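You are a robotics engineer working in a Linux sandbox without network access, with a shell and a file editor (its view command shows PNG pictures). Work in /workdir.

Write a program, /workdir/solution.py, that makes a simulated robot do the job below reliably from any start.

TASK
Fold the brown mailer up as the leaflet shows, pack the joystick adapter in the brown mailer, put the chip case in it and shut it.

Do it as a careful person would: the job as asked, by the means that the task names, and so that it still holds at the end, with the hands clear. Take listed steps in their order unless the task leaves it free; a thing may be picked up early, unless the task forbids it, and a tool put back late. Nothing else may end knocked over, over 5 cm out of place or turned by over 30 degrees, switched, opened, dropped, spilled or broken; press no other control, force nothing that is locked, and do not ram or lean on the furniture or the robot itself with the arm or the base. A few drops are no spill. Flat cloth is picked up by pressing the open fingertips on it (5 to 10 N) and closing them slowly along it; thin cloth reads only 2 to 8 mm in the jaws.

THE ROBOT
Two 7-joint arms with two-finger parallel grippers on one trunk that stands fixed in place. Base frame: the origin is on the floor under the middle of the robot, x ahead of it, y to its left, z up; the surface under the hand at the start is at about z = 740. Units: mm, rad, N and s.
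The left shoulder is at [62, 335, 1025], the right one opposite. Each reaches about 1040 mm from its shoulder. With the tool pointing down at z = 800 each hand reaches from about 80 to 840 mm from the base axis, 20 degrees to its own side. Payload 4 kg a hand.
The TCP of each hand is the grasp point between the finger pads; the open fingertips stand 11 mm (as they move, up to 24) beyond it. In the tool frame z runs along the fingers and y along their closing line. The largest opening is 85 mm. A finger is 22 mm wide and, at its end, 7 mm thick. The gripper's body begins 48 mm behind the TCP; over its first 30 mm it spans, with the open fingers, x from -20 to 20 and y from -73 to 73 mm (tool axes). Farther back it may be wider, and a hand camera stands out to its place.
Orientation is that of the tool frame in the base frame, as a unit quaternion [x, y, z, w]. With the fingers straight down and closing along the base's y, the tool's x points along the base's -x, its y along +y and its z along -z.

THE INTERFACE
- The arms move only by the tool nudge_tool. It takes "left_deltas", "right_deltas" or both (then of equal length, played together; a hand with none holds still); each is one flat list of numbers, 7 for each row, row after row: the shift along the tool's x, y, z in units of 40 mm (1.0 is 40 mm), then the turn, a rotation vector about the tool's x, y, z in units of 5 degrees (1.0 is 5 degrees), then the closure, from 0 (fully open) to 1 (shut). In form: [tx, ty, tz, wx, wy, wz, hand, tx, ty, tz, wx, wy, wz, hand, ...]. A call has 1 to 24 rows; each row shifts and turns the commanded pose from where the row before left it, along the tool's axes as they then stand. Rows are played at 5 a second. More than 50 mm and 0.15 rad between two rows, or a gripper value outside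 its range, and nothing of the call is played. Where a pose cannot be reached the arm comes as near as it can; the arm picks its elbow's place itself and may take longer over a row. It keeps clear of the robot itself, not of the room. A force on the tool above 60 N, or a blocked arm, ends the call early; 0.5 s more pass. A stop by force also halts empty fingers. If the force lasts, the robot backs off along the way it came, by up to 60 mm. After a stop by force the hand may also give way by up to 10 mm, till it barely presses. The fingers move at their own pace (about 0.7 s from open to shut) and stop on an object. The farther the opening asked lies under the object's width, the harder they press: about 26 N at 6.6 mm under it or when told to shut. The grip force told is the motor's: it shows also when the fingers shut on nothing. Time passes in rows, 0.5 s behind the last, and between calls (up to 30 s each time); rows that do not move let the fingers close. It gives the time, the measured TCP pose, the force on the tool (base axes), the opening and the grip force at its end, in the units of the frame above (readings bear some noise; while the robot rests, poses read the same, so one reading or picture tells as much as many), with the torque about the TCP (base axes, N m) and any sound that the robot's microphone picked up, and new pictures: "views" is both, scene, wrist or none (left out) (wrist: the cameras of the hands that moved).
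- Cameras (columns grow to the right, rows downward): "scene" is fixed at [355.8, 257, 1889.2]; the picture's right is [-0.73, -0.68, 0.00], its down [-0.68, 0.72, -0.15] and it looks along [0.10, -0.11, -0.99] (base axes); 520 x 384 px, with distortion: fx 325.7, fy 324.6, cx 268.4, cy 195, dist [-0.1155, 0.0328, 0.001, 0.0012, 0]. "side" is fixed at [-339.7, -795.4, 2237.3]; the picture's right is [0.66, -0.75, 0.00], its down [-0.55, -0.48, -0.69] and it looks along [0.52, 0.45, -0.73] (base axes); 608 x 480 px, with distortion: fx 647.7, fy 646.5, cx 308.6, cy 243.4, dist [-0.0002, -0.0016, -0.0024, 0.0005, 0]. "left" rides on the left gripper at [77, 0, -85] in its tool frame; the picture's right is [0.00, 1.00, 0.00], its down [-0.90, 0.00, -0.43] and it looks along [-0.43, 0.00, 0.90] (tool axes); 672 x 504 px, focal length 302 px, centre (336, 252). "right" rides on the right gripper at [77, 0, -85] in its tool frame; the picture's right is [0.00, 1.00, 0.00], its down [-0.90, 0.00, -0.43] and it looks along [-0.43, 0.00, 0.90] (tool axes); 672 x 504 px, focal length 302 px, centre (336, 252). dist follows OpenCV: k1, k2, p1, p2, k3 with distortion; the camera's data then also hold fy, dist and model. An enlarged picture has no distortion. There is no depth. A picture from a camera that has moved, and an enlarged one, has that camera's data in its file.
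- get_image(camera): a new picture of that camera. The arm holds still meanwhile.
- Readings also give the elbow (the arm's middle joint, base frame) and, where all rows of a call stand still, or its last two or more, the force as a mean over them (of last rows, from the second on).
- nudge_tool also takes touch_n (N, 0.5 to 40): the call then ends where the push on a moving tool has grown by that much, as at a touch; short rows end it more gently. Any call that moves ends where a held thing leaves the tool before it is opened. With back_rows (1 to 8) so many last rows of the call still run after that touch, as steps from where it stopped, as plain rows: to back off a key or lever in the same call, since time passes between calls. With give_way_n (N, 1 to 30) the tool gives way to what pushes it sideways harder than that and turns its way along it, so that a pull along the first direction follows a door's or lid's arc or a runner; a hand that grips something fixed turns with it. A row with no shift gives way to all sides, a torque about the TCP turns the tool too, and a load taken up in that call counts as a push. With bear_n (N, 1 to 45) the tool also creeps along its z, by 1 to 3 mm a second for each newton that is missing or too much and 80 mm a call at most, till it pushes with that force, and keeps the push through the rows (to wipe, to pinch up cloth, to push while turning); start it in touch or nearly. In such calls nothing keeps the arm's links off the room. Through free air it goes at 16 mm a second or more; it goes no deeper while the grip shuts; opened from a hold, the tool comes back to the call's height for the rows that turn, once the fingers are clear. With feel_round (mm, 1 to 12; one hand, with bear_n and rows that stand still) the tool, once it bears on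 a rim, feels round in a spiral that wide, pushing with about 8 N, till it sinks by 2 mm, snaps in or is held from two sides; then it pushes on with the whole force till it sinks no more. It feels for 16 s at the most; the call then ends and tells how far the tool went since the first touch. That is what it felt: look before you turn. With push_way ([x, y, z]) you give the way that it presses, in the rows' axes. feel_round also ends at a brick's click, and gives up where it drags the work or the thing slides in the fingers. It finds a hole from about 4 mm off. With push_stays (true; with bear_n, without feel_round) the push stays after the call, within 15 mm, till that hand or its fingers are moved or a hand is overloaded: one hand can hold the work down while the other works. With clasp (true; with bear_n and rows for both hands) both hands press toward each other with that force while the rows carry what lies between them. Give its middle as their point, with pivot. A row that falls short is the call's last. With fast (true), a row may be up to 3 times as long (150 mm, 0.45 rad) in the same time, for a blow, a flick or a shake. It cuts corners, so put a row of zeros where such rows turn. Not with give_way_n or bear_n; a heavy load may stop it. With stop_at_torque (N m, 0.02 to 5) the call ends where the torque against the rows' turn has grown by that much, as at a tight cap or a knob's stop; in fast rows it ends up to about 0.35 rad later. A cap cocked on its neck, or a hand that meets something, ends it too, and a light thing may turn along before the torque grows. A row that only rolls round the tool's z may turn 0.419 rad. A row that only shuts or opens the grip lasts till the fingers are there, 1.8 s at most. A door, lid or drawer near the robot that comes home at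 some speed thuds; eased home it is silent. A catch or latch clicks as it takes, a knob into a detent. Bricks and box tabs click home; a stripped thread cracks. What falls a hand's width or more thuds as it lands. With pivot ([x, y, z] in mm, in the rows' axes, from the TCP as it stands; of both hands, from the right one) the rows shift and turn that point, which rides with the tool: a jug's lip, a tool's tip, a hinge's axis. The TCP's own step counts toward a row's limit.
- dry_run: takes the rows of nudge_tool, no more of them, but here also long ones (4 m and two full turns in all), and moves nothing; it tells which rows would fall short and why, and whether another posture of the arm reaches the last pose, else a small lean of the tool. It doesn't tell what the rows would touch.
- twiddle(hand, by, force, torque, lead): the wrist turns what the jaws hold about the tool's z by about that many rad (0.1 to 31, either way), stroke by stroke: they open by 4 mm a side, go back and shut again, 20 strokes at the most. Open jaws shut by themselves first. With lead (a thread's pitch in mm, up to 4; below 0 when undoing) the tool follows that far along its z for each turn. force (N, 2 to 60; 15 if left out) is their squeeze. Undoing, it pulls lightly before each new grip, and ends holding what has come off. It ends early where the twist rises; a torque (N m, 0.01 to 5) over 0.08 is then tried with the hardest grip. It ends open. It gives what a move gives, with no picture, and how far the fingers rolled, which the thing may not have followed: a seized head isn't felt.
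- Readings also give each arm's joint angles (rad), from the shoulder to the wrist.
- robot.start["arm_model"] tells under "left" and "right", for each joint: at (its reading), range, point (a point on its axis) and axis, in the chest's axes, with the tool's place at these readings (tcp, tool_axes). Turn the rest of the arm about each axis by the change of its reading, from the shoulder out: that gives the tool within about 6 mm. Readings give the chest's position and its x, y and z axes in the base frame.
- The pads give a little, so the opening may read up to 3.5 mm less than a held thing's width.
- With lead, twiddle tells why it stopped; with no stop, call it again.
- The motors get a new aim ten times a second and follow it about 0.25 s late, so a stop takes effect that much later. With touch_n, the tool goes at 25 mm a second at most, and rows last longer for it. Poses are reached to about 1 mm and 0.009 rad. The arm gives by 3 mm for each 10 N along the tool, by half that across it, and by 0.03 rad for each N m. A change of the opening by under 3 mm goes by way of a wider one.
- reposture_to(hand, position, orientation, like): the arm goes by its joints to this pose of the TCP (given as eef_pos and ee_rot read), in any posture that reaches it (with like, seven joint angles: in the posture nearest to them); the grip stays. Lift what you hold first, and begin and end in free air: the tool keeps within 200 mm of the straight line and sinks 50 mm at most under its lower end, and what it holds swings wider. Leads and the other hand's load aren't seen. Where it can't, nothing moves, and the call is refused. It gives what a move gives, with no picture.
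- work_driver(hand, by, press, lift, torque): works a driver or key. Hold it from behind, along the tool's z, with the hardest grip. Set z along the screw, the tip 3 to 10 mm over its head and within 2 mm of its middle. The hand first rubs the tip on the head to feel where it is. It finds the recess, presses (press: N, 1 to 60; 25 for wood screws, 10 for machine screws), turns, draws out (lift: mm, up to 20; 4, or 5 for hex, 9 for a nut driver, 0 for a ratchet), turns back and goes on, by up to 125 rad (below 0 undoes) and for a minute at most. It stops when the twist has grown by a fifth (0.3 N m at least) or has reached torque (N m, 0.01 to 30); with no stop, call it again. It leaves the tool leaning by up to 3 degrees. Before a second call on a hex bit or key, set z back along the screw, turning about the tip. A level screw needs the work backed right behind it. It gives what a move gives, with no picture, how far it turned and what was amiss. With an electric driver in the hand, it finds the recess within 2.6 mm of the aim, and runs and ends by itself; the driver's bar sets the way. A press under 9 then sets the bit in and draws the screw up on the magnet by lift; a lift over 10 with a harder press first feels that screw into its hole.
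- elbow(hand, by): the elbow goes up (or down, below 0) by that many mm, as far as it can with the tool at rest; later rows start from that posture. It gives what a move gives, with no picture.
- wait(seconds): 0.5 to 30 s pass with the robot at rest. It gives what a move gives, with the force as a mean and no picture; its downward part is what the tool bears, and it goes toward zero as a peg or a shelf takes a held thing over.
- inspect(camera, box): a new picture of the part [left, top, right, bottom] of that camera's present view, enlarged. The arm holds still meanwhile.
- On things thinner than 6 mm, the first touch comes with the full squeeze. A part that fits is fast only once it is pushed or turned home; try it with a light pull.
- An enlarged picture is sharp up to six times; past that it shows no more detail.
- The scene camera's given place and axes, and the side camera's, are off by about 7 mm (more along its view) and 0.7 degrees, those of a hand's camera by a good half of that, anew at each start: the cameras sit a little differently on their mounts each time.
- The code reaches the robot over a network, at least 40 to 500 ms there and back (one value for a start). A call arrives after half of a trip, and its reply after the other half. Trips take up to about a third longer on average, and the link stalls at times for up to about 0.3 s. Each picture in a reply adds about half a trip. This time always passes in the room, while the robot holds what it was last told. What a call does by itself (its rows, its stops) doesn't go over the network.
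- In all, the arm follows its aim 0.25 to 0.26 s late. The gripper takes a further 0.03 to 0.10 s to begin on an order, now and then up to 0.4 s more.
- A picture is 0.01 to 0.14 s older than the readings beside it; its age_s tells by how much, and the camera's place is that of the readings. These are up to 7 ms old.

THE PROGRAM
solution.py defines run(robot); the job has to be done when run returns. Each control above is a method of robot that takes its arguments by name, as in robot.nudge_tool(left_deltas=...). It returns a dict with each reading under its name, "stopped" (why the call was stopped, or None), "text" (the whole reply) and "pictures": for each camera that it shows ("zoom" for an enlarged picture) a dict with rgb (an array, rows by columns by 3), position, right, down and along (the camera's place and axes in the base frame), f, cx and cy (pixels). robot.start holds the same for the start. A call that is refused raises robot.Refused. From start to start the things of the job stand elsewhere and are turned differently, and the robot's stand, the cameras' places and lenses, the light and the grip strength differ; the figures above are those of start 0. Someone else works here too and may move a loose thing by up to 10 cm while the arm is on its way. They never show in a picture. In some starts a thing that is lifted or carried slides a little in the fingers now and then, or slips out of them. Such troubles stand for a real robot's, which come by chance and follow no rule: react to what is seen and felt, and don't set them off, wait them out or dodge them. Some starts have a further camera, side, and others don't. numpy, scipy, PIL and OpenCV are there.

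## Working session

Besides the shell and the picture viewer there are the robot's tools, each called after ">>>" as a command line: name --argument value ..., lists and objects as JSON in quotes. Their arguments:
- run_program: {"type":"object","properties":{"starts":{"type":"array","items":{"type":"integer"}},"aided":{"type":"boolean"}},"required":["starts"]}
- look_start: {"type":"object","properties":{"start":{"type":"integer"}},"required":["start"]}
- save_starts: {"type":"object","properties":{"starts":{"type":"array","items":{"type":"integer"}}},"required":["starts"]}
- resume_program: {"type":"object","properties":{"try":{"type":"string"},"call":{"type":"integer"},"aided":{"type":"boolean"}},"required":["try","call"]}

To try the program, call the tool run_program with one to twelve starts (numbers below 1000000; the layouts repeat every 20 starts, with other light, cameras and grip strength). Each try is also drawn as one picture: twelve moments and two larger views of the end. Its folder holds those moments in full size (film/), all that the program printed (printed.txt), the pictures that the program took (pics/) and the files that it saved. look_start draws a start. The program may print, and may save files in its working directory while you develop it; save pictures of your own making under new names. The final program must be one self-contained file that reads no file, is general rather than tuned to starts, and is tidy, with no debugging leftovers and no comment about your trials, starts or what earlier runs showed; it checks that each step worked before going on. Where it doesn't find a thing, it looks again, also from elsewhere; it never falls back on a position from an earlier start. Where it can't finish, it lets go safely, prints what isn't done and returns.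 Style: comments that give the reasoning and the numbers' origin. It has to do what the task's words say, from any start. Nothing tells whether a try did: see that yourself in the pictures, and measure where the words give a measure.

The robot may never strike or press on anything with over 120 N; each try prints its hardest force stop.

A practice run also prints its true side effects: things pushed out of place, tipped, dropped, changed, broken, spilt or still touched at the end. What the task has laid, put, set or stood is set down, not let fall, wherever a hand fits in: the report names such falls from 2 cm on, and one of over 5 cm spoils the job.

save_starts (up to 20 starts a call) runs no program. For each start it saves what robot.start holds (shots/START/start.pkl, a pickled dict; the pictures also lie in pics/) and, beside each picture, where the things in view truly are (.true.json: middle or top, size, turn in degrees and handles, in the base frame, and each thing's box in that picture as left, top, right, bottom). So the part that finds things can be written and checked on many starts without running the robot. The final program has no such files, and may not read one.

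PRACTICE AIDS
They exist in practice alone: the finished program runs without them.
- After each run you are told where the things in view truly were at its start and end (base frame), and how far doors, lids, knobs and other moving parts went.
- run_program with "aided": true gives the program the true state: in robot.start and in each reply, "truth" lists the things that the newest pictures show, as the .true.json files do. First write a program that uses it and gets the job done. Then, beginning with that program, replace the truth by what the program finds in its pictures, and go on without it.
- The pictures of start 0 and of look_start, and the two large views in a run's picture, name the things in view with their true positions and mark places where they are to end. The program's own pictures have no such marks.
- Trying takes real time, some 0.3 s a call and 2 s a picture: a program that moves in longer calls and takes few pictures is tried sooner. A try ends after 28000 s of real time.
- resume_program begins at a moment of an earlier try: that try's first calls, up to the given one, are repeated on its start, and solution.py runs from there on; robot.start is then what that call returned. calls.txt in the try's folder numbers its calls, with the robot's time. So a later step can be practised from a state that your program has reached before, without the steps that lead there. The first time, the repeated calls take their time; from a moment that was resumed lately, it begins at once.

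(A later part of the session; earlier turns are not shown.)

```bash
cd /workdir; wc -l src/*.py; ls; ls runs | tail -20
```

```text
  321 src/10_motion.py
   93 src/12_model.py
  307 src/15_vision.py
  218 src/20_blank.py
  165 src/35_sides.py
  113 src/50_items.py
  102 src/60_lid.py
  312 src/90_job.py
 1631 total
__pycache__
dev
pics
runs
shots
solution.py
src
start0
tmp
036_start16
037_start16
038_start16
039_start16
040_start16
041_start16
042_start16
043_start16
044_start16
046_start0
046_start11
046_start13
046_start5
046_start9
047_start0
047_start11
047_start13
047_start15
047_start4
047_start7
```

```bash
cd /workdir; cat src/10_motion.py src/12_model.py
```

```text
"""Folds the brown mailer as its leaflet shows, packs two things in it and shuts it.

Folded card springs back, so every crease is folded well past its angle and then rests
where it belongs. One hand folds while the other holds the mailer. Between the steps a
model of the mailer is fitted to its outline in the hand cameras, which gives its place
and shows whether the fold took. Lengths are in mm, angles in degrees, forces in N.
"""
import re
from contextlib import suppress
from itertools import chain

import cv2
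import numpy as np
from scipy.optimize import least_squares
from scipy.spatial.transform import Rotation

HANDS = ('left', 'right')
HAND_OF = {1: 'left', -1: 'right'}             # by the side of the robot, as the sign of y
SHOULDER = {'left': np.array([62.0, 335.0]), 'right': np.array([62.0, -335.0])}
TABLE = 740.0          # height of the table top in the base frame
OPEN = 85.0            # largest opening of the jaws
EASY_ROLL = {'left': -35.0, 'right': 35.0}     # camera bearing with the last joint in mid range
UP = np.array([0.0, 0.0, 1.0])
GIVE = 0.4             # mm that a stretched arm gives for each newton


class Setback(Exception):
    """A try went wrong; the hands withdraw, and the step is tried anew."""


class Trouble(Exception):
    """A step did not work and cannot be made good."""


def vec(*parts):
    return np.array(parts, float)


def sin(deg):
    return np.sin(np.radians(deg))


def cos(deg):
    return np.cos(np.radians(deg))


def wrap(deg):
    return (deg + 180) % 360 - 180


def turn(axis, deg):
    axis = np.asarray(axis, float)
    return Rotation.from_rotvec(axis / np.linalg.norm(axis) * np.radians(deg)).as_matrix()


def attitude(camera, toward=0.0, lean=0.0):
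    """Tool axes: fingers down, the hand camera at the bearing `camera`, then the
    wrist leant by `lean` degrees to the bearing `toward`."""
    x = vec(cos(camera), sin(camera), 0)
    upright = np.column_stack([x, np.cross(-UP, x), -UP])
    return turn((-sin(toward), cos(toward), 0), lean) @ upright


def tip_reach(width):
    """How far the fingertips stand beyond the TCP: they swing on links of 57.5 mm,
    from 11 mm when open to 24 mm when shut."""
    return np.sqrt(57.5 ** 2 - (width / 2 - 5.7) ** 2) - 33.2


# ---------------------------------------------------------------- moving
class Frame:
    """A place on the table and a bearing; z counts from the table top."""

    def __init__(self, x, y, yaw):
        self.x, self.y, self.yaw = float(x), float(y), float(yaw)
        self.origin = vec(x, y, TABLE)
        self.axes = turn(UP, yaw)

    def out(self, point):
        return self.origin + np.asarray(point, float) @ self.axes.T

    def into(self, point):
        return (np.asarray(point, float) - self.origin) @ self.axes

    def near(self, other, distance, angle=360):
        return np.hypot(self.x - other.x, self.y - other.y) < distance and abs(wrap(self.yaw - other.yaw)) < angle

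    def pose(self, tip, axes, width, pad=0, rows=None):
        """The hand with the point between its fingertips at `tip`, or with `pad` +-1
        the end of the pad on that side of the tool's y."""
        axes = self.axes @ axes
        return Pose(self.out(tip) - axes[:, 1] * pad * width / 2, axes, width, rows)


ROOM = Frame(0, 0, 0)


class Pose:
    """A hand's pose in the base frame, and in how many rows to get there."""

    def __init__(self, tip, axes, width, rows=None):
        self.tip, self.axes, self.width, self.rows = tip, axes, float(width), rows

    @property
    def tcp(self):
        return self.tip - self.axes[:, 2] * tip_reach(self.width)

    def shifted(self, by=(0, 0, 0), width=None, rows=None):
        return Pose(self.tip + by, self.axes, self.width if width is None else width, rows)

    def pressing(self, force, rows=None):
        """The aim that makes the hand press with `force` on something at this pose."""
        return self.shifted(GIVE * force, rows=rows)


class Arms:
    """Plays paths of poses as rows, and keeps track of what each hand was last told."""

    def __init__(self, robot):
        self.robot = robot
        self.reply = robot.start
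        self.aim = {}
        self.clicks = 0
        for hand in HANDS:
            width = robot.start[hand + '_width']
            self.resync(hand, OPEN if width > 82 else width)

    def pose(self, hand):
        """The measured pose."""
        axes = Rotation.from_quat(self.reply[hand + '_ee_rot']).as_matrix()
        width = float(np.clip(self.reply[hand + '_width'], 0, OPEN))
        return Pose(self.reply[hand + '_eef_pos'] + axes[:, 2] * tip_reach(width), axes, width)

    def force(self, hand):
        return np.array(self.reply.get(hand + '_mean force', self.reply[hand + '_ft_force']), float)

    def resync(self, hand, width):
        """Rows count from the commanded pose: the measured one plus what the arm gives."""
        now, force = self.pose(hand), self.force(hand)
        aim = Pose(now.tcp + now.axes[:, 2] * tip_reach(width), now.axes, width)
        self.aim[hand] = aim.pressing(-force) if self.loaded(hand) else aim

    def loaded(self, hand):
        return np.linalg.norm(self.force(hand)) > 2.5      # the readings' noise is about 0.6 N

    def camera_bearing(self, hand):
        """The bearing of the hand camera, unwound by the wrist's last joint."""
        now = self.pose(hand)
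        forearm = now.tcp - now.axes[:, 2] * 310 - self.reply[hand + '_elbow']
        joint = np.degrees(self.reply[hand + '_joint angles'][6]) * (1 if hand == 'right' else -1)
        guess = np.degrees(np.arctan2(forearm[1], forearm[0])) + joint
        return guess + wrap(self.split(now.axes)[0] - guess)

    @staticmethod
    def split(axes):
        """The inverse of attitude()."""
        back = -axes[:, 2]
        toward = np.degrees(np.arctan2(back[1], back[0]))
        lean = np.degrees(np.arccos(np.clip(back[2], -1, 1)))
        x = turn((-sin(toward), cos(toward), 0), -lean) @ axes[:, 0]
        return np.degrees(np.arctan2(x[1], x[0])), toward, lean

    def rows(self, hand, path, step):
        """Cuts a path into rows within the limits of 50 mm and 0.15 rad."""
        poses = [self.aim[hand]]
        for goal in path:
            last = poses[-1]
            twist = Rotation.from_matrix(last.axes.T @ goal.axes).as_rotvec()
            reach = np.linalg.norm(goal.tcp - last.tcp)
            count = max(reach / 46, np.linalg.norm(twist) / 0.145, goal.rows or reach / step, 1)
            count = int(np.ceil(count - 1e-6))
            # Small changes of the opening go by way of a wider one, so they are made at once.
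            steady = abs(goal.width - last.width) / count >= 3.5
            for share in np.arange(1, count + 1) / count:
                poses.append(Pose(last.tip + (goal.tip - last.tip) * share,
                                  last.axes @ Rotation.from_rotvec(twist * share).as_matrix(),
                                  last.width + (goal.width - last.width) * share if steady else goal.width, 1))
        return poses

    def cut(self, paths, step=40):
        """The hands' rows, from their present aims on and equal in number, and that number."""
        poses = {hand: self.rows(hand, path, step) for hand, path in paths.items()}
        length = max(map(len, poses.values()))
        return {hand: row + row[-1:] * (length - len(row)) for hand, row in poses.items()}, length - 1

    @staticmethod
    def deltas(poses):
        flat = []
        for a, b in zip(poses, poses[1:]):
            flat += list(a.axes.T @ (b.tcp - a.tcp) / 40)
            flat += list(np.degrees(Rotation.from_matrix(a.axes.T @ b.axes).as_rotvec()) / 5)
            flat.append(np.clip(1 - b.width / OPEN, 0, 1))
        return [float(x) for x in flat]

    def move(self, paths, step=40, carrying=False, **options):
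        """Plays the hands' paths together, 24 rows to a call. Returns False where a wanted
        touch ended them early, or with `carrying` the loss of the load."""
        poses, count = self.cut(paths, step)
        for first in range(0, count, 24):
            self.reply = self.robot.nudge_tool(
                **{hand + '_deltas': self.deltas(row[first:first + 25]) for hand, row in poses.items()}, **options)
            self.clicks += str(self.reply.get('heard', '')).count('click')
            stopped = self.reply['stopped'] or ''
            told = re.search(r'row (\d+)', stopped)
            last = min(first + (int(told.group(1)) if told else 24), count)
            for hand, row in poses.items():
                self.settle(hand, row[last], bool(stopped) or 'bear_n' in options)
            if 'left the tool' in stopped and not carrying:
                # Card that merely lay between the fingers has come free.
                return self.move({hand: row[last:] for hand, row in poses.items()}, **options)
            if stopped:
                if 'left the tool' in stopped or 'touch_n' in options:
                    return False
                raise Setback(stopped)
        return True

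    def travel(self, paths):
        """Plays paths through free air. Rolls and leans carry the elbow outward, and a wall
        bounds the table on the left; so that arm goes in stages, and its elbow is swung in
        whenever it comes out as far as the shoulder."""
        poses, count = self.cut(paths)
        done = 0
        while done < count:
            room = SHOULDER['left'][1] - self.reply['left_elbow'][1]
            stage = max(2, int(room / 50) + 2) if 'left' in paths else count      # the elbow drifts up to 50 mm a row
            self.move({hand: row[done + 1:done + 1 + stage] for hand, row in poses.items()})
            done += stage
            if 'left' in paths and self.reply['left_elbow'][1] > SHOULDER['left'][1] - 15:
                self.set_elbow('left', 110)

    def go(self, hand, goal, height):
        self.travel({hand: self.transit(hand, goal, height)})

    def withdraw(self, hand):
        """Lets go of card, though not of a thicker load, and backs out along the fingers and up."""
        now = self.pose(hand)
        width = 30 if self.aim[hand].width < 9 and 1.5 < now.width < 13 else self.aim[hand].width
        self.resync(hand, self.aim[hand].width)
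        back = now.shifted(-90 * now.axes[:, 2], width)
        if now.tip[2] < TABLE + 240:
            self.move({hand: [now.shifted(width=width, rows=1), now.shifted(width=width, rows=2), back,
                              back.shifted(max(TABLE + 240 - back.tip[2], 0) * UP)]})

    def settle(self, hand, aim, unsure):
        """Under load the aim is what was ordered. A free hand counts on from where it
        really is, which also cancels the millimetre or two by which it misses."""
        if unsure or not self.loaded(hand):
            self.resync(hand, aim.width)
        else:
            self.aim[hand] = aim.shifted()

    def press(self, hand, force):
        """Lowers the aim of a hand that touches something till it bears down with `force`."""
        for _ in range(3):
            missing = force - self.force(hand)[2]
            if abs(missing) < 0.15 * force:
                return
            self.move({hand: [self.aim[hand].pressing(-missing * UP, rows=2)]})

    def wait(self, seconds):
        self.reply = self.robot.wait(seconds=seconds)

    def set_elbow(self, hand, inward=0.0):
        """Swings the elbow, with the tool at rest in free air, to `inward` mm inside the
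        upright plane through shoulder and wrist."""
        model = self.robot.start['arm_model'][hand]
        side = 1 if hand == 'left' else -1

        def reach(angles):
            axes, shift, joints = np.eye(3), np.zeros(3), []
            for point, axis, angle, at in zip(model['point'], model['axis'], angles, model['at']):
                joints.append(axes @ point + shift)
                step = turn(axis, np.degrees(angle - at))
                axes, shift = axes @ step, shift + axes @ (point - step @ point)
            shoulder, elbow, wrist = joints[1], joints[3], joints[5]
            across = np.cross(wrist - shoulder, UP) * side
            return axes @ model['tcp'] + shift, axes, (elbow - shoulder) @ across / np.linalg.norm(across)

        now = np.array(self.reply[hand + '_joint angles'])
        tcp, axes, offset = reach(now)
        if abs(offset - inward) < 30:
            return

        def error(angles):
            other = reach(angles)
            return np.r_[other[0] - tcp, 300 * Rotation.from_matrix(axes.T @ other[1]).as_rotvec(),
                         0.2 * (other[2] - inward)]

        low, high = np.array(model['range']).T
        like = least_squares(error, np.clip(now, low + 0.11, high - 0.11), bounds=(low + 0.1, high - 0.1)).x
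        aim = self.aim[hand]
        try:
            self.reply = self.robot.reposture_to(
                hand=hand, position=aim.tcp.tolist(), like=like.tolist(),
                orientation=Rotation.from_matrix(aim.axes).as_quat().tolist())
        except self.robot.Refused:
            return
        self.settle(hand, aim, False)

    def transit(self, hand, goal, height, bearing=None):
        """A path up to `height`, across and down to `goal`, rolling the wrist the way
        that keeps its last joint off its stops."""
        start = self.aim[hand]
        camera, toward, lean = self.split(goal.axes)
        camera = EASY_ROLL[hand] + wrap(camera - EASY_ROLL[hand]) if bearing is None else bearing
        camera0, toward0, lean0 = self.split(start.axes)
        camera0 += 360 * round((self.camera_bearing(hand) - camera0) / 360)
        tilt0, tilt1 = lean0 * vec(cos(toward0), sin(toward0)), lean * vec(cos(toward), sin(toward))
        top0 = vec(*start.tip[:2], max(TABLE + height, start.tip[2]))
        top1 = vec(*goal.tip[:2], max(TABLE + height, goal.tip[2]))
        path = [Pose(top0, start.axes, start.width)] if top0[2] > start.tip[2] + 1 else []
        count = int(max(np.linalg.norm(top1 - top0) / 42, 1,
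                        np.hypot(camera - camera0, np.linalg.norm(tilt1 - tilt0)) / 7.8) + 0.999)
        for share in np.arange(1, count + 1) / count:
            tilt = tilt0 + (tilt1 - tilt0) * share
            axes = attitude(camera0 + (camera - camera0) * share,
                            np.degrees(np.arctan2(tilt[1], tilt[0])), np.linalg.norm(tilt))
            path.append(Pose(top0 + (top1 - top0) * share, axes, goal.width, 1))
        if top1[2] > goal.tip[2] + 1:
            path.append(goal)
        return path


# ---------------------------------------------------------------- the mailer
# Its frame: u along the length, v toward the lid, from the middle of the floor.
# Sizes are those of the die-cut blank; hinges lie in the middle of the 3 mm card.
CARD = 3.0
WALL_V = 56.5          # front and back hinges
WALL = 60.0            # height of the front wall
EAR_U = 90.0           # hinges of the ears
WING_U = 82.0          # hinges of the lid's wings
LID_V = 117.5          # hinge of the lid
LID = 109.5            # from there to the hinge of the tuck flap
LID_END = 282.0        # far edge of the tuck flap


def cut_panels():
    """Each panel's parent, its hinge as the nearest point to the middle, and its corners.
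    Names with a side (+-1 for +-u) and an end (+1 back, -1 front) are tuples."""
    def whole(half, mirror):
        return np.vstack([half, np.multiply(half[::-1], mirror)])

    panels = {
        'floor': (None, None, whole([(93.3, -WALL_V), (93.3, WALL_V)], (-1, 1))),
        'front': ('floor', (0, -WALL_V), whole([(EAR_U, -WALL_V), (EAR_U, -WALL_V - WALL)], (-1, 1))),
        'back': ('floor', (0, WALL_V), whole([(EAR_U, WALL_V), (EAR_U, LID_V)], (-1, 1))),
        'lid': ('back', (0, LID_V), whole([(WING_U, LID_V), (WING_U, LID_V + LID)], (-1, 1))),
        'tuck': ('lid', (0, LID_V + LID), whole([(77, LID_V + LID), (77, 265), (71, 276), (60, LID_END)], (-1, 1)))}
    for side in (1, -1):
        for end, wall in ((1, 'back'), (-1, 'front')):
            panels['ear', side, end] = (wall, (side * EAR_U, 0), np.multiply(
                [(EAR_U, 59.5), (141.8, 59.5), (141.8, 100), (115, 114), (EAR_U, 114.5)], (side, end)))
        for name, parent, corners in (
                ('outer', 'floor', whole([(93.3, 57.5), (154.5, 57.5)], (1, -1))),
                ('top', ('outer', side), whole([(154.5, 54), (161, 54)], (1, -1))),
                ('inner', ('top', side), whole([(161, 53.7), (219.7, 51)], (1, -1))),
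                ('wing', 'lid', [(WING_U, 118.5), (95, 123.5), (105, 130), (115, 139.5), (125, 152.5), (133.5, 167),
                                 (133.5, 203), (WING_U, 220.5)])):
            panels[name, side] = (parent, (side * corners[0][0], 0), np.multiply(corners, (side, 1)))
    return panels


PANELS = cut_panels()
OUTLINE = np.vstack([corners for _, _, corners in PANELS.values()])


def rim(corners, step=6):
    """Points round a panel on both faces of the card, and the edge's direction at each."""
    points, ways = [], []
    for start, stop in zip(corners, np.roll(corners, -1, 0)):
        length = np.linalg.norm(stop - start)
        for share in np.linspace(0, 1, int(length / step) + 2):
            points.append([(*(start + (stop - start) * share), face) for face in (0, CARD)])
            ways.append((*((stop - start) / length), 0))
    return np.array(points), np.array(ways)


RIMS = {name: rim(corners) for name, (_, _, corners) in PANELS.items()}


class Mailer(Frame):
    """Where the mailer lies, and by how many degrees each panel is folded up from flat."""

    def __init__(self, x, y, yaw, folds=()):
        super().__init__(x, y, yaw)
        self.folds = {**dict.fromkeys(list(PANELS)[1:], 0.0), **dict(folds)}

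    def folded(self, folds):
        return Mailer(self.x, self.y, self.yaw, {**self.folds, **folds})

    def at(self, place):
        return Mailer(place.x, place.y, place.yaw, self.folds)

    def loose(self):
        """The hinges whose angle is free to vary: on or above a raised long wall."""
        raised = [wall for wall in ('front', 'back') if self.folds[wall]]
        for name in self.folds:
            if PANELS[name][0] in raised:
                raised.append(name)
        return raised

    def placings(self):
        """For each panel, the turn and the shift that take it from the flat blank to the base frame."""
        placings = {'floor': (self.axes, self.origin)}
        for name, angle in self.folds.items():
            parent, hinge, _ = PANELS[name]
            axes, shift = placings[parent]
            fold, hinge = turn((hinge[1], -hinge[0], 0), angle), vec(*hinge, CARD / 2)
            placings[name] = axes @ fold, shift + axes @ (hinge - fold @ hinge)
        return placings

    def rims(self):
        return [(RIMS[name][0] @ axes.T + shift, RIMS[name][1] @ axes.T)
                for name, (axes, shift) in self.placings().items()]
```

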